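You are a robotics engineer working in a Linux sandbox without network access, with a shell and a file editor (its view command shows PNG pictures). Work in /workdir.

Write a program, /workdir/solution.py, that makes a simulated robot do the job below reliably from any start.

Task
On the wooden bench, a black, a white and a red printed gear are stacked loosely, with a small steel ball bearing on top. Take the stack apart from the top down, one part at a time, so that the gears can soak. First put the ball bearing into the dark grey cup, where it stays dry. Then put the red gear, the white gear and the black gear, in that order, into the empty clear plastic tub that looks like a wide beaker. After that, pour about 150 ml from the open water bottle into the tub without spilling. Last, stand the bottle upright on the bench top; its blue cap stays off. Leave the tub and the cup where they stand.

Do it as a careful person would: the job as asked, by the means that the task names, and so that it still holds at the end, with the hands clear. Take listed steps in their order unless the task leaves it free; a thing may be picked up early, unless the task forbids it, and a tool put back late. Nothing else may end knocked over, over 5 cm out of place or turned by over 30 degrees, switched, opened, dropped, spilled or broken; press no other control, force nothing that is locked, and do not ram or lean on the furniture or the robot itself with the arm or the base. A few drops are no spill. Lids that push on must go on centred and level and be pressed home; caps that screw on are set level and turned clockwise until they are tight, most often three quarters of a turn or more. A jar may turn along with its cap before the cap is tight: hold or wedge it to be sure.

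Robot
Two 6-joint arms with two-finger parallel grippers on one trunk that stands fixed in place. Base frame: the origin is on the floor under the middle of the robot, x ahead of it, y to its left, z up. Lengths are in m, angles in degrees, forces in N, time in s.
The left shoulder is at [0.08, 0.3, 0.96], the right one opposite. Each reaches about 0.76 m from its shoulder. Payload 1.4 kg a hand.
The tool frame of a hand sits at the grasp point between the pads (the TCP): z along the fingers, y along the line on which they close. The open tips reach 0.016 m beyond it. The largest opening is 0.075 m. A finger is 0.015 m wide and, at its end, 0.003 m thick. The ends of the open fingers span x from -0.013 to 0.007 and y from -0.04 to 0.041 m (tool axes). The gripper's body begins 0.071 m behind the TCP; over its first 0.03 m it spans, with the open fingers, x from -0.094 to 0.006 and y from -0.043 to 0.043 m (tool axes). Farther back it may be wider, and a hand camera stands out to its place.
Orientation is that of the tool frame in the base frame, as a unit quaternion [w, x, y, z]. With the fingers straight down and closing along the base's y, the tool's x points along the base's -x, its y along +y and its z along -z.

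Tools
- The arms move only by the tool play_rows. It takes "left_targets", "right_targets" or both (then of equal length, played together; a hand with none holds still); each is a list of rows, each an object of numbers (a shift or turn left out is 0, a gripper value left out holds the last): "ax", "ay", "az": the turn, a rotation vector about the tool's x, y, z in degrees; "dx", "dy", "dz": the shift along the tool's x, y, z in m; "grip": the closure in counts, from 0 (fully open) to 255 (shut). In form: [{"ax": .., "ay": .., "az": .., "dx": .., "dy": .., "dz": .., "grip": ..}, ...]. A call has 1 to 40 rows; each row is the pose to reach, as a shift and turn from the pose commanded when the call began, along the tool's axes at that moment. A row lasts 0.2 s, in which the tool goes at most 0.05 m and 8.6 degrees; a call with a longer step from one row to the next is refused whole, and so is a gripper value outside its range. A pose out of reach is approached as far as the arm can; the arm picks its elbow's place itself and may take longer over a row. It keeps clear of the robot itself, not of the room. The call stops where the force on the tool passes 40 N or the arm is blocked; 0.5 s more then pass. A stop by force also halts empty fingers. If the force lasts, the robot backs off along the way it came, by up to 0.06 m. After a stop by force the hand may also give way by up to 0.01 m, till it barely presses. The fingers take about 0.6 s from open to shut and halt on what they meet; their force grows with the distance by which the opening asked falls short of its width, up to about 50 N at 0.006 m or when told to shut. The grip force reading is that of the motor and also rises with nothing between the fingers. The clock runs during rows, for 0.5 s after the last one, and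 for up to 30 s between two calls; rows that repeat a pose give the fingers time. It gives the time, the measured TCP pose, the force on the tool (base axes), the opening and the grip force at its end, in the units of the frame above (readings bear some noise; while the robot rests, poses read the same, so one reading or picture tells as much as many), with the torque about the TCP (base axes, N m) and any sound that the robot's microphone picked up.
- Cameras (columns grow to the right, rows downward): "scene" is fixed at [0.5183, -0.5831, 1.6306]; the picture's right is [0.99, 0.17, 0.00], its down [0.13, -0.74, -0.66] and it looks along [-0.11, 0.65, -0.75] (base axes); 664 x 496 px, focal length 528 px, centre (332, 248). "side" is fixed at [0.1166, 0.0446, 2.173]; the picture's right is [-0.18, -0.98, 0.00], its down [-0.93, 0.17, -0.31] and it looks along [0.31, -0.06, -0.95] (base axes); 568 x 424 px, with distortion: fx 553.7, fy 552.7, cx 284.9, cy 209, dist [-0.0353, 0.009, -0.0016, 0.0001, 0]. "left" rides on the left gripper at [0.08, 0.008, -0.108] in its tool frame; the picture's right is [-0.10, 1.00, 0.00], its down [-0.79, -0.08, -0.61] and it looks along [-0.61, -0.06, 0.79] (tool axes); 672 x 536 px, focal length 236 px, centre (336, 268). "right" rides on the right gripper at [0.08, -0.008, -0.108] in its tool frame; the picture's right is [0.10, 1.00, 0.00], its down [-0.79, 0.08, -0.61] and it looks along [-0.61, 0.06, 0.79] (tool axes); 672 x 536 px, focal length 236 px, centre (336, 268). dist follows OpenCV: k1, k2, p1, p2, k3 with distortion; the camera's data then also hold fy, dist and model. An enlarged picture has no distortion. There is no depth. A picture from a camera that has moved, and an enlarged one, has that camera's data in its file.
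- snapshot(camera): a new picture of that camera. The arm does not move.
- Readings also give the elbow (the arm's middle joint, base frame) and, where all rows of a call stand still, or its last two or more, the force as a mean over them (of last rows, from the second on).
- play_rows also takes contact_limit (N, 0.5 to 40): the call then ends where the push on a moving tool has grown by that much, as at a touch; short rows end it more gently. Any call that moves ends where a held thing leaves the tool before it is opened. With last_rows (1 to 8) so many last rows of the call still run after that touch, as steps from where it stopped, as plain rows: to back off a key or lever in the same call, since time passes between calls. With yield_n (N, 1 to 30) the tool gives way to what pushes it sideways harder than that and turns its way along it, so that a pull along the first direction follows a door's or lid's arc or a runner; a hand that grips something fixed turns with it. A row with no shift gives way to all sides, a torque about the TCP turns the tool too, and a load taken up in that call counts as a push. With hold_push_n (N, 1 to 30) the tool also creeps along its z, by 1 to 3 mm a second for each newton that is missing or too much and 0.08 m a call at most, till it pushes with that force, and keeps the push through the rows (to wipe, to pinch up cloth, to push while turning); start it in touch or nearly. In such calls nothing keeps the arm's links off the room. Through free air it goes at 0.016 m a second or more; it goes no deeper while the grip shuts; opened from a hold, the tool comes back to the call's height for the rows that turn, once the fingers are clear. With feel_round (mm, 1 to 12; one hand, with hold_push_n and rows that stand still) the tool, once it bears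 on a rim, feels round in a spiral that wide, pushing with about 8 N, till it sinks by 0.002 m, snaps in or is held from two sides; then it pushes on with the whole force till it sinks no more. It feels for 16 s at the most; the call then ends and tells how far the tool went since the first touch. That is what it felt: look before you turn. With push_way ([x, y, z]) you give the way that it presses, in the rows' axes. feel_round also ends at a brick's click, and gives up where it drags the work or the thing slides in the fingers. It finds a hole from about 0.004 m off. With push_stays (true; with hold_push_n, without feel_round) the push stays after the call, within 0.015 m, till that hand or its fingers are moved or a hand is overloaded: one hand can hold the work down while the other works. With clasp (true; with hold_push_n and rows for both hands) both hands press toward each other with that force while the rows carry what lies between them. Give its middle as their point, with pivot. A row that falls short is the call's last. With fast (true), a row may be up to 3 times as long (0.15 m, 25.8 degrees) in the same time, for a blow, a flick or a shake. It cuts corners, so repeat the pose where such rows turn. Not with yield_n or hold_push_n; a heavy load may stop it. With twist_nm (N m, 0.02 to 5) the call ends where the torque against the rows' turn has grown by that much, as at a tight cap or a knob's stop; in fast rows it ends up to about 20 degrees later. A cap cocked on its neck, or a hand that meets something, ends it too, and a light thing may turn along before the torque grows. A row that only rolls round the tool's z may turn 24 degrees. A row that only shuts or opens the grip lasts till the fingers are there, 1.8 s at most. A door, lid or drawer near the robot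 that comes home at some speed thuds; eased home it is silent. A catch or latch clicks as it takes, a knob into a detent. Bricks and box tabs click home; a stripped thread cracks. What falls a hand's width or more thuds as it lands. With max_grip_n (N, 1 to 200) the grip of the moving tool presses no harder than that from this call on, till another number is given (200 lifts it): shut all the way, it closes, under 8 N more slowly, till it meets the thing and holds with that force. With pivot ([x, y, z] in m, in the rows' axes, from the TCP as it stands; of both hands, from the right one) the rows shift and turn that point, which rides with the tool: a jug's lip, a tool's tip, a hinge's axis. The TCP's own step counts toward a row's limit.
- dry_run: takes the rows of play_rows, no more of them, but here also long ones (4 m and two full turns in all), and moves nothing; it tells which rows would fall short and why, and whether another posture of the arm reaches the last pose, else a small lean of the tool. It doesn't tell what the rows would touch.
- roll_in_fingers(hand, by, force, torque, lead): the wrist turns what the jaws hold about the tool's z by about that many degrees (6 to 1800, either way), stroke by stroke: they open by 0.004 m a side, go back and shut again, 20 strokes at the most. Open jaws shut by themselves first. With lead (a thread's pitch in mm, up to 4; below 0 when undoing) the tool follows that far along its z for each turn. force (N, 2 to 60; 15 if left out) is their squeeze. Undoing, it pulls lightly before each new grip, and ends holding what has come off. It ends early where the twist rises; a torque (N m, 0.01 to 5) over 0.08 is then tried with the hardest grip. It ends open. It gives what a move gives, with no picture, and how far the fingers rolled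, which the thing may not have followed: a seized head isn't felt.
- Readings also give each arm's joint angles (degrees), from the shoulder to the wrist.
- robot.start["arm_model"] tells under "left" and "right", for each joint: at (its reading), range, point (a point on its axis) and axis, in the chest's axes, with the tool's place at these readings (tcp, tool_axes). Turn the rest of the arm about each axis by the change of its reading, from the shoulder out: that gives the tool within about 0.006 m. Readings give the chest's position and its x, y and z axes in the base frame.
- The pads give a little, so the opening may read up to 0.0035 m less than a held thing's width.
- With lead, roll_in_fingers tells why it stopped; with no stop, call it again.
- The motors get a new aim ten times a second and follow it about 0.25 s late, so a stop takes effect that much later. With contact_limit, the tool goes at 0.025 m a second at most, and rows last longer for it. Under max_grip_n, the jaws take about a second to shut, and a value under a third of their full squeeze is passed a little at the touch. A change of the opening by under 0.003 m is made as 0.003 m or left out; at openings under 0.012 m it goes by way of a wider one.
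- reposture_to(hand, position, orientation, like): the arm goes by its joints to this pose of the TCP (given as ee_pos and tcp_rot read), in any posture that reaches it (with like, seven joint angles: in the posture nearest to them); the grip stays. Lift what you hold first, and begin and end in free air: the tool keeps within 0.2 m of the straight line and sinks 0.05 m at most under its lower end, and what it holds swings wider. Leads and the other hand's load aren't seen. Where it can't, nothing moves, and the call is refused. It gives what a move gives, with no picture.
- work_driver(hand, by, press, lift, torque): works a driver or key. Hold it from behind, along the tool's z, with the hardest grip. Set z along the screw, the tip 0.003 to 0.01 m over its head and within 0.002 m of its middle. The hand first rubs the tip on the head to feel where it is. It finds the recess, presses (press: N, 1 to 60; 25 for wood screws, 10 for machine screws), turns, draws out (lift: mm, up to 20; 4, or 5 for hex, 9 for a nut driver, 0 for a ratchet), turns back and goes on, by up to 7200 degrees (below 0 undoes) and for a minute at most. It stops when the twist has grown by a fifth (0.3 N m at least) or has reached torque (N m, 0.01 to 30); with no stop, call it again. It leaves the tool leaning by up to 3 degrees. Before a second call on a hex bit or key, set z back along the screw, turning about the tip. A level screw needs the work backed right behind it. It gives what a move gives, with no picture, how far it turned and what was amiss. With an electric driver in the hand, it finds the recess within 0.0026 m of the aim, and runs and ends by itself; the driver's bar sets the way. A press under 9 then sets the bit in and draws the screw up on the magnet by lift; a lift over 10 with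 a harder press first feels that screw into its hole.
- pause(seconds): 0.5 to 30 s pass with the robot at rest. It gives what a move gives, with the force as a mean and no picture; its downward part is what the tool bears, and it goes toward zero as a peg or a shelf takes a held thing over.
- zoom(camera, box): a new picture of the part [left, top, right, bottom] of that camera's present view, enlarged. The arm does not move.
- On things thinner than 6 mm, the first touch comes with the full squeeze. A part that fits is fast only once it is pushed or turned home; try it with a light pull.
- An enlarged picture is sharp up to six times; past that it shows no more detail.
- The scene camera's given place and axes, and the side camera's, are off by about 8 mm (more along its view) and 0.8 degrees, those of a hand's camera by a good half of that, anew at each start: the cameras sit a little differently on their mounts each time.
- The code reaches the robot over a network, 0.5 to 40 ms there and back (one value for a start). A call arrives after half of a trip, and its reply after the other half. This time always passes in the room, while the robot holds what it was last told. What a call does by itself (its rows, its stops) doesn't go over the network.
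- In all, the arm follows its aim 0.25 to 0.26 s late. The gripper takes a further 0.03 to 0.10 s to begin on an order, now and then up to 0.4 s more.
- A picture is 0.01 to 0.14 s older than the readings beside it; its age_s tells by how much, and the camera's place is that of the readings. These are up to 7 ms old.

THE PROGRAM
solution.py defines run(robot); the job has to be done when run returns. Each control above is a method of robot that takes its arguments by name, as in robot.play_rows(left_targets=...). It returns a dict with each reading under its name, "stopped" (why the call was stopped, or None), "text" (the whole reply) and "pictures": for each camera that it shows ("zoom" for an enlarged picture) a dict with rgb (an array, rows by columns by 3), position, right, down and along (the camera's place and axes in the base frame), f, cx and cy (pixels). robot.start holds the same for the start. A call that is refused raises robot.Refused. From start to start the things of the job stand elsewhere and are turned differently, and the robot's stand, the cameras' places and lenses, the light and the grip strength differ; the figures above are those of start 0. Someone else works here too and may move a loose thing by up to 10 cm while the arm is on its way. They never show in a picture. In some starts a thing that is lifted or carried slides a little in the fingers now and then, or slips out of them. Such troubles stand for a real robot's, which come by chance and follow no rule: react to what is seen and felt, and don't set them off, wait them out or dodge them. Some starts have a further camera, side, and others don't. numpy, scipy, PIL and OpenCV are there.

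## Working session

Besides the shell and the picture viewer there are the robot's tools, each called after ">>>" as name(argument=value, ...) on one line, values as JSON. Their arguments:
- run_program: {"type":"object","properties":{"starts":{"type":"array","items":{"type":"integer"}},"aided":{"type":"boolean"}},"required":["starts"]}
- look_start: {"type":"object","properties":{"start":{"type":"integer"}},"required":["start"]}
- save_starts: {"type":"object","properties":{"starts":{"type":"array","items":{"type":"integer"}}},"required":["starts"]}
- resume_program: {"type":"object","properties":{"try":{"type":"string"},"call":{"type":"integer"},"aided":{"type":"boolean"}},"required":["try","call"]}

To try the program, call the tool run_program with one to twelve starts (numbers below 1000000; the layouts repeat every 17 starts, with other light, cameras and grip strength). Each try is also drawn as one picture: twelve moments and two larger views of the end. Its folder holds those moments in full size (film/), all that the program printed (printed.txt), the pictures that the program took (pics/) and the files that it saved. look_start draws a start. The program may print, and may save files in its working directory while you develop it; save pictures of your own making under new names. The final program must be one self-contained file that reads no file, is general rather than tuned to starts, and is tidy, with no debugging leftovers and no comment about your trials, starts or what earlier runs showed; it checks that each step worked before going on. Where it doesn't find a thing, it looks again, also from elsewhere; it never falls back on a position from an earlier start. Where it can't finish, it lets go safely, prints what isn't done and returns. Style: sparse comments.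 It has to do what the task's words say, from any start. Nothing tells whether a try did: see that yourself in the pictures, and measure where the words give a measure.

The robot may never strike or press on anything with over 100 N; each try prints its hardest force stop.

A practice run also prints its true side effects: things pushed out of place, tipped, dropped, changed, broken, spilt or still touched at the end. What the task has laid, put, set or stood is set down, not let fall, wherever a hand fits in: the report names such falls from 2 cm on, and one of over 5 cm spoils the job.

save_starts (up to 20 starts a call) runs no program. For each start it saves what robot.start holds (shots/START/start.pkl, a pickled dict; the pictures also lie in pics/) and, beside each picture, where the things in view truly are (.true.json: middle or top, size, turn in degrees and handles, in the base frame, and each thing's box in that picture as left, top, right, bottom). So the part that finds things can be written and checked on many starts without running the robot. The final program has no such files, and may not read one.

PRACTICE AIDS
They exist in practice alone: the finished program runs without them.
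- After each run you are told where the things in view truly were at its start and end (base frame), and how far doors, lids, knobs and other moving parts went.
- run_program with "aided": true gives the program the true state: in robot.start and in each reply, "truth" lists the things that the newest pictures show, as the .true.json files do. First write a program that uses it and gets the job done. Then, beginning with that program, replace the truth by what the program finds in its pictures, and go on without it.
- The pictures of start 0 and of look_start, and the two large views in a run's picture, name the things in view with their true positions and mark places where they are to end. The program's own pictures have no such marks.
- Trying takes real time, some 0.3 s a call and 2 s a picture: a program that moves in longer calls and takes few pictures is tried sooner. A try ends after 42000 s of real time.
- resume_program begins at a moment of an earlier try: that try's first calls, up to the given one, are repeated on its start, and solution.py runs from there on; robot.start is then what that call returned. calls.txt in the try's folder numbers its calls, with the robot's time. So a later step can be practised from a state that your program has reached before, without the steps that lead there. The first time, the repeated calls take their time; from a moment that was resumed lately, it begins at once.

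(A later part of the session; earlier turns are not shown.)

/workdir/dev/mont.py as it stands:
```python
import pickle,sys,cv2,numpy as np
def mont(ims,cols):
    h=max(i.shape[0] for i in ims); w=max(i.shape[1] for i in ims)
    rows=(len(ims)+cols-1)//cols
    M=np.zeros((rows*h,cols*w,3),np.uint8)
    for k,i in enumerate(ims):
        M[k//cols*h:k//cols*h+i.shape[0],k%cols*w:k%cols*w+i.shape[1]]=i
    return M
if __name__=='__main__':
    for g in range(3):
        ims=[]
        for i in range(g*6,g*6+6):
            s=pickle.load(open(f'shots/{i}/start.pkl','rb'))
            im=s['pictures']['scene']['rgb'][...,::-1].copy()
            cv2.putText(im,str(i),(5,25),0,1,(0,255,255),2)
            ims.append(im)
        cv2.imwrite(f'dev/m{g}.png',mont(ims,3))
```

```bash
cd /workdir/dev; cat j0.py e1.py; echo ------; cat dbg.py lm.py mv.py t8.py t9.py lay.py t5.py; ls ../runs; nproc; free -g
```

```text
PREF=0
class Job:
    def __init__(self, robot):
        self.robot = robot
        self.arms = {side: Arm(robot, side) for side in ("left", "right")}
        self.scene = View(robot.start["pictures"]["scene"])
        self.at, self.back = {}, 0.6
        self.load = {}

    def posts(self, skip=()):
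        posts = [(0.6, 0, 5, BENCH), (self.back + 5, 0, 5, BENCH + 0.045), (self.back + 5.13, 0, 5, BENCH + 0.35)]
        return posts + [(x, y, r, z + h) for name, (x, y, z) in self.at.items() if name not in skip for r, h in SIZES[name]]

    def room(self, arm, q, skip=(), opening=None, load=None, fingers=True):
        posts = self.posts(skip)
        p, R = tool_pose(arm.side, q)
        balls, radii = arm_balls(arm.side, q)
        other = self.arms["left" if arm.side == "right" else "right"]
        gap = np.minimum(gap_to_posts(balls, radii, posts),
                         gap_to_balls(balls, radii, *arm_balls(other.side, other.posture())) - 0.06)
        if fingers:
            gap = np.minimum(gap, gap_to_posts(place(p, R, finger_points(opening or arm.width())), 0, posts))
        if load is not None:
            gap = np.minimum(gap, gap_to_posts(place(p, R, load[:, :3]), load[:, 3], posts))
        return gap

    def travel(self, arm, p, R, pace=1.0, skip=(), load=None):
        q, margin = joints_for(arm.side, p, R)
        path = margin > 0 and route(arm.side, arm.posture(), q, lambda q: self.room(arm, q, skip, load=load))
        if not path:
            raise Trouble(f"no way for the {arm.side} arm")
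        arm.follow(np.concatenate([line(a, b, 1.0) for a, b in zip(path, path[1:])]), pace)

    def park(self, arm):
        s = 1 if arm.side == "left" else -1
        self.travel(arm, np.array([0.28, 0.4 * s, 1.0]), facing(10 * s, 20))

    def plan_pour(self, arm, hold):
        way, spin = choices(np.arange(0, 181, 10), np.arange(-120, 121, 10))
        tips = [0, 20, 40, 55, 70, 80, 90, 98]
        p, R = pour_path(self.at["tub"], way, spin, hold, tips)
        q, margin = joints_for(arm.side, p, R)
        load = np.c_[(BOTTLE_BALLS[:, :3] - hold[0]) @ hold[1], BOTTLE_BALLS[:, 3]]
        room = np.minimum(self.room(arm, q, ("bottle",), 0.066), self.room(arm, q, ("bottle", "tub"), 0.066, load)).min(-1)
        smooth = np.abs(np.diff(q, axis=1)).max((1, 2))
        score = np.minimum(room, 0.025) + 0.001 * np.minimum(margin.min(-1), 15) - 0.0001 * smooth - 0.00005 * np.abs(way - 90) + PREF * np.abs(spin) - (margin.min(-1) < 2)
        i = np.argmax(score)
        return way[i], spin[i], room[i], margin[i].min()

    def plan_bottle(self, arm):
        foot = self.at["bottle"]
        straight = bearing_of(foot - shoulder(arm.side))
        heading, tilt = choices(straight + np.arange(-70, 71, 5), [65, 70, 75])
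        R = facing(heading, tilt)
        ahead = turn(2, heading)[..., 0]
        p = foot + 0.09 * UP + 0.005 * ahead
        stops = np.stack([p, p - 0.05 * ahead + 0.01 * UP, p + 0.05 * UP], 1)
        q, margin = joints_for(arm.side, stops, R[:, None])
        room = self.room(arm, q, ("bottle",), OPEN).min(-1)
        score = np.minimum(room, 0.02) + 0.001 * np.minimum(margin.min(-1), 10) - 0.00005 * np.abs(heading - straight) \
            - 0.0005 * np.abs(tilt - 70) - (margin.min(-1) < 2)
        i = np.argmax(score)
        return heading[i], tilt[i], room[i], margin[i].min()

    def watch_pose(self, arm, point, distance, elevation, avoid=None):
        bearing, off = choices(np.arange(0, 360, 10), [5, 12])
        R = facing(bearing, 90 - elevation - 20 + off)
        eye = point + distance * (np.sin(np.radians(elevation)) * UP - np.cos(np.radians(elevation)) * turn(2, bearing)[..., 0])
        p = eye - R @ arm.eye
        q, margin = joints_for(arm.side, p, R)
        score = np.minimum(self.room(arm, q), 0.03) + 0.001 * np.minimum(margin, 10) - (margin < 2)
        if avoid is not None:
            d = np.minimum(gap_to_balls(*arm_balls(arm.side, q), avoid, .04), gap_to_balls(p[:, None], np.array([.04]), avoid, .04))
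            score += 0.5 * np.minimum(d, 0.15)
        i = np.argmax(score)
        print('watch', bearing[i], off[i], score[i], margin[i], d[i])
        return p[i], R[i]

def run(robot):
    J = Job(robot); L, A = J.arms['left'], J.arms['right']
    J.at = {k: true_foot(k) for k in NAMES if NAMES[k] in TRUE}; J.back = J.at['black'][0] + .13
    for a in (L, A):
        a.slide(a.pose()[0] + 0.05 * UP); J.park(a); TAG[0] = 'tips'; print(a.side, a.find_fingers(), a.shift)
    TAG[0]='before'; zoom_on(robot, 'scene', J.scene, J.at['bottle'] + .1 * UP, .11)
    for attempt in range(3):
        J.at['bottle'] = true_foot('bottle')
        h, t, room, m = J.plan_bottle(A); R = facing(h, t); ahead = turn(2, h)[:, 0]
        foot = J.at['bottle']; TAG[0] = 'bottle'
        J.travel(A, foot + .13 * UP - .075 * ahead, facing(h, 55))
        for d, up in ((.055, .01), (.03, .005), (-.005, 0)):
            foot = A.measure(SHAPES['bottle'], foot, reach=.02); p = foot + (.09 + up) * UP - d * ahead
            A.slide(p, R, .5); A.settle(p, R)
        A.grip(0, max_grip_n=30)
        p, R = A.pose(); hold = (turn(2, -h) @ (p - foot), turn(2, -h) @ R); home = (p, R)
        try:
            A.slide(p + .05 * UP, R, .5); print('lift', A.pose()[0] - p, A.width(), true_foot('bottle'))
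            A.slide(p + .11 * UP, R, .5); print('lift', A.pose()[0] - p, A.width(), true_foot('bottle')); break
        except Trouble as e:
            print(e, A.pose()[0] - p); A.grip(OPEN); A.slide(A.pose()[0] - .07 * ahead); A.look(foot, .2)
    way, spin, room, m = J.plan_pour(A, hold); print(way, spin, room, m)
    tub = J.at['tub']; load = np.c_[(BOTTLE_BALLS[:, :3] - hold[0]) @ hold[1], BOTTLE_BALLS[:, 3]]
    ps, Rs = pour_path(tub, way, spin, hold, [0, 40, 70, 90])
    A.slide(ps[0], Rs[0], .5)
    avoid = np.concatenate([arm_balls('right', joints_for('right', ps, Rs)[0])[0].reshape(-1, 3), place(ps, Rs, load[:, :3]).reshape(-1, 3)])
    del J.at['bottle']
    J.travel(L, *J.watch_pose(L, tub + .04 * UP, .36, 28, avoid)); TAG[0] = 'tub'
    tl = L.measure(SHAPES['tub'], tub, least=.1, reach=.04, depth=.02); print('tub', tl - tub, rotvec(L.lean))
    prev = 0
    for tip in (55, 70, 74, 79, 84, 88, 50):
        A.follow(joints_for('right', *pour_path(tub, way, spin, hold, np.linspace(prev, tip, 20)))[0], .5 if abs(tip - prev) > 10 else .4); prev = tip
        p, R = A.pose(); TAG[0] = f'tip{tip}'
        for k in range(3 if tip > 72 else 1):
            L.look(tl + .065 * UP, .085); robot.pause(seconds=1.5)
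        print(tip, 'read %.1f' % np.degrees(np.arccos((R @ hold[1].T)[2, 2])), TRUE[NAMES['bottle']].get('tilt'), TRUE[NAMES['bottle']]['centre'], (A.pose()[0] - pour_path(tub, way, spin, hold, [tip])[0][0]) * 1000)
    A.follow(joints_for('right', *pour_path(tub, way, spin, hold, np.linspace(prev, 0, 20)))[0], .5)
    A.slide(home[0] + .11 * UP, home[1], .5); A.slide(home[0] + .02 * UP, home[1], .5); A.slide(home[0], home[1], .3); A.grip(OPEN)
    A.slide(home[0] - .06 * ahead + .01 * UP, home[1], .5); TAG[0] = 'after'; A.look(foot + .1 * UP, .1)
    zoom_on(robot, 'scene', J.scene, foot + .1 * UP, .11); zoom_on(robot, 'scene', J.scene, tub + .04 * UP, .07)
------
import sys,glob,pickle,time,json
sys.path.insert(0,'/workdir/dev')
from mont import mont
def load(n):
    a=str(n).split(':'); d=glob.glob(f'/workdir/runs/{int(a[0]):03d}_start'+(a[1] if len(a)>1 else '*'))[0]; return pickle.load(open(d+'/log.pkl','rb'))
def draw(view,shape,foot,axes,im=None,col=(0,255,0)):
    if im is None: im=view.rgb[...,::-1].copy()
    to=(view.eye-foot)@axes; eye=np.array([norm(to[:2]),0,to[2]]); R=axes@turn(2,bearing_of(to))
    for pts,*_ in shape.build(eye):
        for u,v in view.pixel(place(foot,R,pts)): cv2.circle(im,(int((u-.5)*16),int((v-.5)*16)),14,col,-1,cv2.LINE_AA,4)
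    return im
def leanof(axes): return np.degrees([-axes[1,2],axes[0,2]])
def truefoot(e,n):
    t=e['T'][n]; return np.r_[t['centre'][:2],t['foot_top_z'][0]]
def dims(v,build,mid,foot,axes,p0,sp=.001,widths=(.002,.001,.0005,.00025),n=150):
    def sc(X,w): return np.array([Shape(lambda e:build(e,*r[5:]),mid,0,0).rate(v,(foot+mid*axes[:,2]+r[:3])[None],(axes@turn(0,r[3])@turn(1,r[4]))[None],w)[0] for r in X])
    y,s=climb(sc,np.r_[np.zeros(5),p0],[.001]*3+[.4,.4]+[sp]*len(p0),widths,n,7)
    A=axes@turn(0,y[3])@turn(1,y[4]); return foot+mid*axes[:,2]+y[:3]-mid*A[:,2],A,y[5:],s
def side(v,foot,axes,r0,r1,z0,z1,s,step=.01):
    to=(v.eye-foot)@axes; R=axes@turn(2,bearing_of(to))
    r,z=np.meshgrid(np.arange(r0,r1,1/s),np.arange(z1,z0,-1/s))
    c=np.abs(r)/norm(to[:2]); P=np.stack([np.abs(r)*c,r*np.sqrt(1-c*c),z],-1)@R.T+foot
    uv=(v.pixel(P)-.5).astype(np.float32); im=cv2.remap(v.rgb[...,::-1],uv,None,cv2.INTER_CUBIC); ov=im.copy()
    for t in np.arange(-.2,.2,step):
        x=int(round((t-r0)*s));y=int(round((z1-t)*s)); cv2.line(ov,(x,0),(x,3000),(0,255,0));cv2.line(ov,(0,y),(3000,y),(0,255,0))
    im=cv2.addWeighted(im,.8,ov,.2,0)
    for t in np.arange(-.2,.2,step):
        x=int(round((t-r0)*s));y=int(round((z1-t)*s)); cv2.putText(im,'%d'%round(t*1000),(x+1,10),0,.35,(0,255,255)); cv2.putText(im,'%d'%round(t*1000),(1,y-1),0,.35,(0,255,255))
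    return im
def show(ims,cols,f='/workdir/dev/a.png',sc=1):
    M=mont(ims,cols)
    if sc!=1: M=cv2.resize(M,None,fx=sc,fy=sc,interpolation=cv2.INTER_AREA)
    cv2.imwrite(f,M)
# montage of logged pictures: lm.py run cols scale idx...
import sys,cv2,pickle,numpy as np,glob
sys.path.insert(0,'/workdir/dev')
from mont import mont
a=sys.argv[1].split(':'); d=glob.glob(f'/workdir/runs/{int(a[0]):03d}_start'+(a[1] if len(a)>1 else '*'))[0]
L=pickle.load(open(d+'/log.pkl','rb'))[0]
if len(sys.argv)==2:
    print([(i,e['cam'],e['tag']) for i,e in enumerate(L)]); sys.exit()
cols,sc=int(sys.argv[2]),float(sys.argv[3]); ims=[]
for i in map(int,sys.argv[4:]):
    im=L[i]['pic']['rgb'][...,::-1].copy()
    if sc!=1: im=cv2.resize(im,None,fx=sc,fy=sc,interpolation=cv2.INTER_AREA)
    cv2.putText(im,f"{i} {L[i]['cam']} {L[i]['tag']}",(3,14),0,0.5,(0,255,255),1); ims.append(im)
cv2.imwrite('/workdir/dev/a.png',mont(ims,cols))
import sys,pickle,glob,numpy as np
exec(open('/workdir/dev/k.py').read()); exec(open('/workdir/dev/dbg.py').read())
np.set_printoptions(precision=3,suppress=True,linewidth=220)
L,M=load(sys.argv[1]); a,b=(int(sys.argv[2]),int(sys.argv[3])) if len(sys.argv)>2 else (0,999)
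for i,(name,kw,r,tag) in enumerate(M):
    if not a<=i<b: continue
    h='left' if 'left_targets' in kw else 'right'; rows=kw.get(h+'_targets',[])
    t=r['text'].split('\n')[0][:230] if len(sys.argv)>4 else ''
    print(i,tag,h[0],len(rows),'t%.0f'%r['clock'],np.array(r[h+'_ee_pos']),np.array(r[h+'_joint angles']).round(0),np.array(r[h+'_ft_force']).round(0),r[h+'_gripper_width'],r['stopped'] or '',t)
for f in('k','v0','s','dbg'): exec(open(f'/workdir/dev/{f}.py').read())
def unwrap(v,foot,axes,rad,a0,a1,z0,z1,s=4000,n=200):
    to=(v.eye-foot)@axes; R=axes@turn(2,bearing_of(to))
    a,z=np.meshgrid(np.radians(np.linspace(a0,a1,n)),np.arange(z1,z0,-1/s)); r=rad(z)
    P=np.stack([r*np.cos(a),r*np.sin(a),z],-1)@R.T+foot
    im=cv2.remap(v.rgb[...,::-1],(v.pixel(P)-.5).astype(np.float32),None,cv2.INTER_CUBIC); im=np.clip(im*1.7,0,255).astype(np.uint8)
    for t in np.arange(0,.2,.01):
        y=int(round((z1-t)*s)); cv2.line(im,(0,y),(8,y),(0,255,0)); cv2.line(im,(n//2-3,y),(n//2+3,y),(0,255,0)); cv2.putText(im,'%d'%round(t*1000),(9,y+4),0,.35,(0,255,255))
    return im
if __name__=='__main__':
  ims=[]
  rt=lambda z:.0384+(z-.003)*(.0462-.0384)/.072
  L=load(12)[0]; e=L[6]; v=View(e['pic']); f,A,s=locate(v,SHAPES['tub'],truefoot(e,'clear soak tub'),reach=.03,lean=2); print(f,leanof(A),s)
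  f,A,s=locate(View(L[7]['pic']),SHAPES['tub'],f,reach=.01,lean=2); print(f,leanof(A),s)
  for i in(7,17,19,21):
    v=View(L[i]['pic']); ims.append(np.vstack([unwrap(v,f,A,rt,-85,85,-.005,.05),unwrap(v,f,A,rt,95,265,-.005,.05)]))
  for run,i in((12,2),(12,23),(11,37)):
    e=load(run)[0][i]; v=View(e['pic']); f,A,s=locate(v,SHAPES['bottle'],truefoot(e,'distilled water bottle'),reach=.03,lean=1); print(f,leanof(A),s)
    ims.append(unwrap(v,f,A,lambda z:.0315+0*z,100,260,.02,.13))
  L=load(11)[0]; v=View(L[7]['pic']); f,A,s=locate(v,SHAPES['tub'],truefoot(L[7],'clear soak tub'),reach=.04,lean=2); print(f,leanof(A),s)
  v=View(L[34]['pic']); ims.append(np.vstack([unwrap(v,f,A,rt,-85,85,-.005,.05),unwrap(v,f,A,rt,95,265,-.005,.05)]))
  show(ims,8,sc=1.2)
for f in('k','v0','s','dbg'): exec(open(f'/workdir/dev/{f}.py').read())
import lay
from t10 import boxfoot
Z=dict(cup=0,tub=0,bottle=0,black=0,white=.014,red=.034,bearing=.054)
names=sys.argv[1:] or Z
for i in range(20):
    st=pickle.load(open(f'/workdir/shots/{i}/start.pkl','rb')); v=View(st['pictures']['scene']); L=lay.layout(i); out='%2d '%i; t0=time.time()
    for n in names:
        t=np.r_[L.get(n,L['stack']),BENCH+Z[n]]+boxfoot(i,v,'white printed gear',0); c=search(v,SHAPES[n],t[2],4)
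        fits=[locate(v,SHAPES[n],f,reach=.005,depth=.005,lean=.5,tries=1) for f in c]
        ok=[norm(f-t)<.02 for f in c]; k=ok.index(True) if any(ok) else -1
        out+='| %s %2d %3.0f/%2.0f '%(n[:3],k,100*fits[k][2] if k>=0 else 0,100*max([f[2] for f,o in zip(fits,ok) if not o]+[0]))
    print(out,'%.1fs'%(time.time()-t0))
import json,glob,numpy as np
def things(i):
    T={}
    for f in glob.glob(f'/workdir/shots/{i}/pics/*.true.json'):
        for t in json.load(open(f))['things']: T[t['name']]=t
    return T
N=dict(stack='black printed gear',cup='grey bead cup',tub='clear soak tub',bottle='distilled water bottle',cap='lid')
def layout(i):
    T=things(i); return {k:np.array(T[n]['centre'][:2]) for k,n in N.items() if n in T}
if __name__=='__main__':
    for i in range(17):
        L=layout(i); print(i,' '.join(f"{k}({v[0]:.3f},{v[1]:.3f})" for k,v in L.items()),'tub-bottle %.3f'%np.linalg.norm(L['tub']-L['bottle']),'tub-stack %.3f'%np.linalg.norm(L['tub']-L['stack']),'b-s %.3f'%np.linalg.norm(L['bottle']-L['stack']))
for f in('k','v0','s','a','pl','j1','dbg'): exec(open(f'/workdir/dev/{f}.py').read())
import lay
np.set_printoptions(precision=3,suppress=True,linewidth=200)
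class Rb: pass
def ht(R): return '%4.0f/%2.0f'%(bearing_of(R[:,2]),np.degrees(np.arccos(-R[2,2])))
for i in range(17):
    r=Rb(); r.start=pickle.load(open(f'/workdir/shots/{i}/start.pkl','rb')); J=Job(r); L=lay.layout(i); J.done={}
    J.at={k:np.r_[v,BENCH] for k,v in L.items() if k!='stack'}; J.back=L['stack'][0]+.13
    for k,z in zip(PARTS,(0,.014,.034,.054)): J.at[k]=np.r_[L['stack'],BENCH+z]
    for a in J.arms.values():
        sg=1 if a.side=='left' else -1; a.read=(lambda sg:lambda:(np.array([0.28, 0.4 * sg, 1.0]), facing(10 * sg, 20)))(sg)
    out=''; t0=time.time()
    for part in PARTS[::-1]:
        v='cup' if part=='bearing' else 'tub'
        try: a,R=J.plan_move(part,v)
        except Trouble: out+='| NONE '; continue
        sc=J.plan_grasp(a,part)[0]; held=(part_outline(part)-over(np.zeros(3),part,R,0))@R; s2,spot,R2,fall=J.plan_release(a,part,v,held)
        out+='| %s %s %3.0f> %s %3.0f f%3.0f '%(a.side[0],ht(R),sc*1000,ht(R2),(s2+max(fall,0))*1000,fall*1000); del J.at[part]; J.done[part]=v
    print('%2d'%i,out,'%.1fs'%(time.time()-t0))
002_start11
003_start11
004_start16
005_start2
006_start15
007_start3
007_start7
008_start0
009_start0
010_start1
011_start1
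012_start4
013_start0
013_start13
2
               total        used        free      shared  buff/cache   available
Mem:               3           0           3           0           0           3
Swap:              0           0           0
```

View /workdir/start0/pics/000_scene.png

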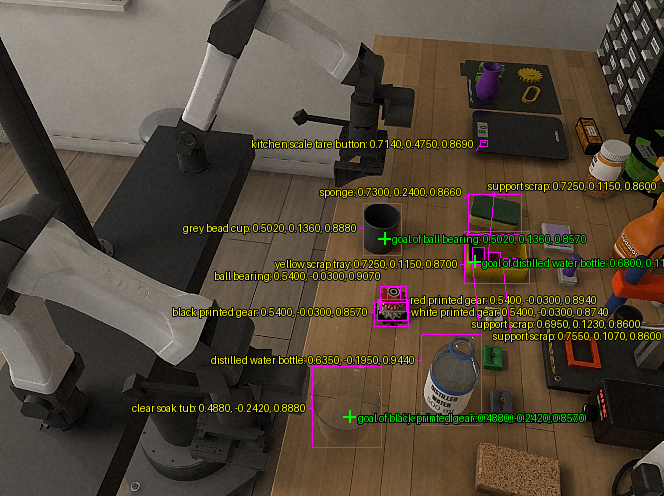

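```bash
cd /workdir/dev; python3 lay.py; python3 lm.py 12; python3 mv.py 12 0 200 | tail -45 | cut -c1-170; python3 lm.py 13:0 | cut -c1-1500
```

```text
0 stack(0.540,-0.030) cup(0.502,0.136) tub(0.488,-0.242) bottle(0.635,-0.195) cap(0.600,-0.380) tub-bottle 0.154 tub-stack 0.218 b-s 0.190
1 stack(0.540,0.070) cup(0.506,0.191) tub(0.442,-0.042) bottle(0.504,-0.189) cap(0.600,-0.280) tub-bottle 0.160 tub-stack 0.149 b-s 0.261
2 stack(0.540,0.020) cup(0.513,0.230) tub(0.478,-0.169) bottle(0.588,-0.179) tub-bottle 0.110 tub-stack 0.199 b-s 0.205
3 stack(0.540,0.070) cup(0.580,0.168) tub(0.472,-0.036) bottle(0.534,-0.180) cap(0.600,-0.280) tub-bottle 0.157 tub-stack 0.126 b-s 0.250
4 stack(0.590,0.020) cup(0.555,0.173) tub(0.566,-0.102) bottle(0.575,-0.241) cap(0.650,-0.330) tub-bottle 0.139 tub-stack 0.124 b-s 0.261
5 stack(0.490,-0.030) cup(0.460,0.067) tub(0.413,-0.160) bottle(0.570,-0.224) cap(0.550,-0.380) tub-bottle 0.170 tub-stack 0.151 b-s 0.210
6 stack(0.540,0.070) cup(0.475,0.270) tub(0.520,-0.068) bottle(0.655,-0.074) cap(0.600,-0.280) tub-bottle 0.135 tub-stack 0.139 b-s 0.184
7 stack(0.540,0.070) cup(0.531,0.166) tub(0.484,-0.174) bottle(0.634,-0.096) cap(0.600,-0.280) tub-bottle 0.169 tub-stack 0.250 b-s 0.191
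8 stack(0.540,-0.030) cup(0.595,0.106) tub(0.509,-0.170) bottle(0.498,-0.311) cap(0.600,-0.380) tub-bottle 0.141 tub-stack 0.143 b-s 0.284
9 stack(0.490,0.020) cup(0.420,0.231) tub(0.526,-0.099) bottle(0.452,-0.261) cap(0.550,-0.330) tub-bottle 0.178 tub-stack 0.124 b-s 0.284
10 stack(0.540,0.020) cup(0.461,0.251) tub(0.557,-0.101) bottle(0.490,-0.294) cap(0.600,-0.330) tub-bottle 0.204 tub-stack 0.122 b-s 0.318
11 stack(0.490,0.020) cup(0.443,0.147) tub(0.437,-0.210) bottle(0.521,-0.091) cap(0.550,-0.330) tub-bottle 0.146 tub-stack 0.236 b-s 0.115
12 stack(0.590,0.070) cup(0.507,0.167) tub(0.499,-0.088) bottle(0.553,-0.288) cap(0.650,-0.280) tub-bottle 0.207 tub-stack 0.182 b-s 0.360
13 stack(0.590,0.020) cup(0.631,0.141) tub(0.499,-0.090) bottle(0.664,-0.187) cap(0.650,-0.330) tub-bottle 0.191 tub-stack 0.143 b-s 0.220
14 stack(0.590,0.020) cup(0.506,0.149) tub(0.629,-0.094) bottle(0.591,-0.259) cap(0.650,-0.330) tub-bottle 0.169 tub-stack 0.120 b-s 0.279
15 stack(0.540,0.020) cup(0.582,0.138) tub(0.575,-0.181) bottle(0.508,-0.308) cap(0.600,-0.330) tub-bottle 0.144 tub-stack 0.204 b-s 0.330
16 stack(0.590,0.020) cup(0.572,0.107) tub(0.518,-0.144) bottle(0.660,-0.240) cap(0.650,-0.330) tub-bottle 0.171 tub-stack 0.179 b-s 0.269
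[(0, 'left', 'tips'), (1, 'right', 'tips'), (2, 'scene', 'before'), (3, 'right', 'bottle'), (4, 'right', 'bottle'), (5, 'right', 'bottle'), (6, 'left', 'tub'), (7, 'left', 'tip55'), (8, 'left', 'tip70'), (9, 'left', 'tip74'), (10, 'left', 'tip74'), (11, 'left', 'tip74'), (12, 'left', 'tip79'), (13, 'left', 'tip79'), (14, 'left', 'tip79'), (15, 'left', 'tip84'), (16, 'left', 'tip84'), (17, 'left', 'tip84'), (18, 'left', 'tip88'), (19, 'left', 'tip88'), (20, 'left', 'tip88'), (21, 'left', 'tip50'), (22, 'right', 'after'), (23, 'scene', 'after'), (24, 'scene', 'after')]
4 bottle r 13 t11 [ 0.5   -0.251  0.976] [  6.   2.   0. 118.   5.  90.   0.] [ 1. -0.  3.] 0.075  
5 bottle r 7 t13 [ 0.521 -0.244  0.955] [  7.   6.   0. 133. -30.  91.  -0.] [-1. -1.  2.] 0.075  
6 bottle r 1 t14 [ 0.521 -0.245  0.955] [  7.   6.   0. 134. -30.  91.  -0.] [ 1.  1. -1.] 0.075  
7 bottle r 1 t14 [ 0.518 -0.245  0.951] [  7.   6.   0. 134. -30.  90.  -0.] [ 0. -0.  1.] 0.075  
8 bottle r 1 t15 [ 0.518 -0.245  0.952] [  7.   6.   0. 134. -30.  91.  -0.] [ 0. -1. -3.] 0.075  
9 bottle r 1 t16 [ 0.519 -0.244  0.953] [  7.   6.   0. 134. -30.  90.  -0.] [-1. -0. -2.] 0.075  
10 bottle r 1 t17 [ 0.52  -0.245  0.955] [  7.   6.   0. 134. -30.  90.  -0.] [ 4. -0. -2.] 0.075  
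11 bottle r 3 t18 [ 0.546 -0.244  0.953] [  7.  11.   0. 128. -31.  90.  -0.] [-5. -0.  0.] 0.075  
12 bottle r 1 t19 [ 0.546 -0.243  0.951] [  7.  11.   0. 128. -31.  91.  -0.] [-1. -1.  2.] 0.075  
13 bottle r 1 t19 [ 0.545 -0.243  0.95 ] [  7.  11.   0. 128. -30.  90.  -0.] [ 3.  2. -1.] 0.075  
14 bottle r 4 t21 [ 0.578 -0.24   0.947] [  7.  18.   0. 121. -30.  90.  -0.] [-4.  0.  2.] 0.075  
15 bottle r 1 t22 [ 0.58  -0.24   0.944] [  7.  19.   0. 120. -30.  90.  -0.] [-4.  0.  0.] 0.075  
16 bottle r 1 t23 [ 0.58  -0.241  0.944] [  6.  19.   0. 120. -29.  90.  -0.] [-2.  1.  1.] 0.0607  
17 bottle r 5 t24 [ 0.568 -0.244  0.96 ] [  6.  15.   0. 116. -15.  90.  -1.] [ 3.  1. -7.] 0.0605  
18 bottle r 9 t27 [ 0.579 -0.24   1.052] [  7.   9.   0. 105.  -4.  90.  -0.] [ 1.  0. -6.] 0.0605  
19 bottle r 24 t32 [ 0.574 -0.206  1.054] [ -3.  24.   0.  81.  23.  35. -35.] [-6.  1. -5.] 0.0605  
20 bottle l 19 t37 [0.495 0.069 1.042] [ 20.  28.   0.  63.  55.  56. -39.] [-7.  4. -4.] 0.075  
21 tub r 24 t42 [ 0.57  -0.21   0.978] [ 12.  31.   0.  70.  48.  84. -62.] [ 1. -1. -0.] 0.0605  
22 tip55 r 0 t44 [ 0.57  -0.21   0.978] [ 12.  31.   0.  70.  48.  84. -62.] [ 2. -0. -1.] 0.0605  
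23 tip55 r 7 t46 [ 0.57  -0.215  0.96 ] [ 17.  35.   0.  69.  49. 100. -65.] [-2. -2. -2.] 0.0605  
24 tip70 r 0 t48 [ 0.57  -0.215  0.96 ] [ 17.  35.   0.  69.  49. 100. -65.] [-2. -1. -3.] 0.0605  
25 tip70 r 3 t50 [ 0.57  -0.216  0.949] [ 18.  37.   0.  70.  48. 105. -66.] [-6. -2. -5.] 0.0605  
26 tip74 r 0 t52 [ 0.57  -0.216  0.949] [ 18.  37.   0.  70.  48. 105. -66.] [-5. -2. -4.] 0.0605  
27 tip74 r 0 t54 [ 0.57  -0.216  0.949] [ 18.  37.   0.  70.  48. 105. -66.] [-6. -2. -4.] 0.0605  
28 tip74 r 0 t56 [ 0.57  -0.216  0.949] [ 18.  37.   0.  70.  48. 105. -66.] [-5. -2. -3.] 0.0605  
29 tip74 r 3 t57 [ 0.57  -0.216  0.949] [ 20.  38.   0.  70.  48. 110. -66.] [ 0. -0. -2.] 0.0605  
30 tip79 r 0 t59 [ 0.57  -0.216  0.948] [ 20.  38.   0.  70.  48. 110. -66.] [-0. -2. -1.] 0.0605  
31 tip79 r 0 t61 [ 0.57  -0.216  0.948] [ 20.  38.   0.  70.  48. 110. -66.] [ 0. -1. -3.] 0.0605  
32 tip79 r 0 t63 [ 0.57  -0.216  0.948] [ 20.  38.   0.  70.  48. 110. -66.] [-0.  0. -2.] 0.0605  
33 tip79 r 3 t64 [ 0.569 -0.219  0.944] [ 21.  40.   0.  69.  48. 115. -67.] [-6. -2. -5.] 0.0605  
34 tip84 r 0 t66 [ 0.569 -0.219  0.944] [ 21.  40.   0.  69.  48. 115. -67.] [-4. -2. -3.] 0.0605  
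35 tip84 r 0 t68 [ 0.569 -0.219  0.944] [ 21.  40.   0.  69.  48. 115. -67.] [-5. -2. -4.] 0.0605  
36 tip84 r 0 t70 [ 0.569 -0.219  0.944] [ 21.  40.   0.  69.  48. 115. -67.] [-5. -2. -4.] 0.0605  
37 tip84 r 3 t72 [ 0.57  -0.218  0.954] [ 22.  41.   0.  66.  51. 119. -68.] [-1. -1. -3.] 0.0605  
38 tip88 r 0 t74 [ 0.57  -0.218  0.954] [ 22.  41.   0.  66.  51. 119. -68.] [-4. -2. -3.] 0.0605  
39 tip88 r 0 t76 [ 0.57  -0.218  0.954] [ 22.  41.   0.  66.  51. 119. -68.] [-4. -3. -3.] 0.0605  
40 tip88 r 0 t78 [ 0.571 -0.218  0.954] [ 22.  41.   0.  66.  51. 119. -68.] [-4. -2. -4.] 0.0605  
41 tip88 r 17 t82 [ 0.571 -0.221  0.976] [ 11.  32.   0.  69.  48.  83. -62.] [-0.  0. -3.] 0.0605  
42 tip50 r 0 t84 [ 0.571 -0.222  0.976] [ 11.  32.   0.  69.  48.  83. -62.] [ 3.  0. -3.] 0.0605  
43 tip50 r 22 t89 [ 0.57  -0.208  1.051] [ -3.  24.   0.  81.  25.  35. -36.] [ 7. -0.  0.] 0.0605  
44 tip50 r 23 t94 [ 0.576 -0.238  1.049] [  6.   9.   0. 105.  -4.  89.  -0.] [-0. -1. -3.] 0.0605  
45 tip50 r 8 t96 [ 0.58  -0.24   0.966] [  6.  16.   0. 118. -24.  90.  -0.] [ 1. -1.  1.] 0.0605  
46 tip50 r 4 t97 [ 0.581 -0.242  0.946] [  6.  19.   0. 120. -29.  90.  -1.] [ 0. -0.  2.] 0.0605  
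47 tip50 r 1 t98 [ 0.585 -0.241  0.955] [  6.  19.   0. 120. -32.  90.  -1.] [-0.  0. -0.] 0.075  
48 tip50 r 6 t100 [ 0.524 -0.248  0.964] [  6.   5.   0. 133. -31.  90.  -0.] [ 3. -0. -1.] 0.075  
[(0, 'scene', ''), (1, 'left', 'tips'), (2, 'right', 'tips'), (3, 'scene', 'survey'), (4, 'scene', 'survey'), (5, 'left', 'bearing'), (6, 'left', 'bearing'), (7, 'left', 'bearing'), (8, 'left', 'bearing'), (9, 'left', 'held'), (10, 'left', 'cup'), (11, 'left', 'cup'), (12, 'left', 'cup'), (13, 'left', 'after'), (14, 'scene', 'survey'), (15, 'scene', 'survey'), (16, 'right', 'red'), (17, 'right', 'red'), (18, 'right', 'red'), (19, 'right', 'red'), (20, 'right', 'held'), (21, 'right', 'tub'), (22, 'right', 'tub'), (23, 'right', 'tub'), (24, 'right', 'after'), (25, 'scene', 'survey'), (26, 'scene', 'survey'), (27, 'right', 'white'), (28, 'right', 'white'), (29, 'right', 'white'), (30, 'right', 'white'), (31, 'right', 'held'), (32, 'right', 'tub'), (33, 'right', 'tub'), (34, 'right', 'tub'), (35, 'right', 'after'), (36, 'scene', 'survey'), (37, 'scene', 'survey'), (38, 'right', 'black'), (39, 'right', 'black'), (40, 'right', 'black'), (41, 'right', 'black'), (42, 'right', 'held'), (43, 'right', 'tub'), (44, 'right', 'tub'), (45, 'right', 'tub'), (46, 'right', 'after'), (47, 'scene', 'end')]
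```

```bash
cd /workdir/dev; python3 lm.py 12 3 0.66 7 13 15 17 19 21; cat ../runs/012_start4/printed.txt; ls ../runs/012_start4
```

```text
left 0.46065741777420044 [-0.0036 -0.0028  0.006 ]
right 0.42582398653030396 [-0.0052 -0.0022  0.0047]
lift [-0.012  -0.0025  0.0159] 0.0605 [ 0.562 -0.243  0.861]
lift [-0.0007  0.0008  0.1081] 0.0605 [ 0.574 -0.241  0.955]
90 -30 0.007950560881724125 27.03658211539365
watch 290 5 0.09115803200674102 30.17576772058093 0.10231606401348206
tub [ 0.0027  0.0047 -0.0016] [ 0.2196 -1.0129  0.    ]
55 read 52.6 52 [0.566, -0.212, 0.98] [0.9427 8.2442 2.3099]
70 read 69.0 68 [0.566, -0.215, 0.963] [0.8427 3.1055 2.1654]
74 read 73.6 73 [0.566, -0.216, 0.952] [ 0.4427  0.8798 -4.0353]
79 read 79.0 78 [0.566, -0.215, 0.951] [0.7427 1.9038 2.6475]
84 read 83.8 83 [0.566, -0.217, 0.947] [-0.1573 -0.8733 -2.4614]
88 read 87.9 87 [0.567, -0.216, 0.957] [0.9427 0.0218 4.2201]
50 read 51.9 51 [0.567, -0.221, 0.978] [ 1.6427 -3.0275 -4.4167]
calls.txt
film
film.png
log.pkl
pics
printed.txt
solution.py
```

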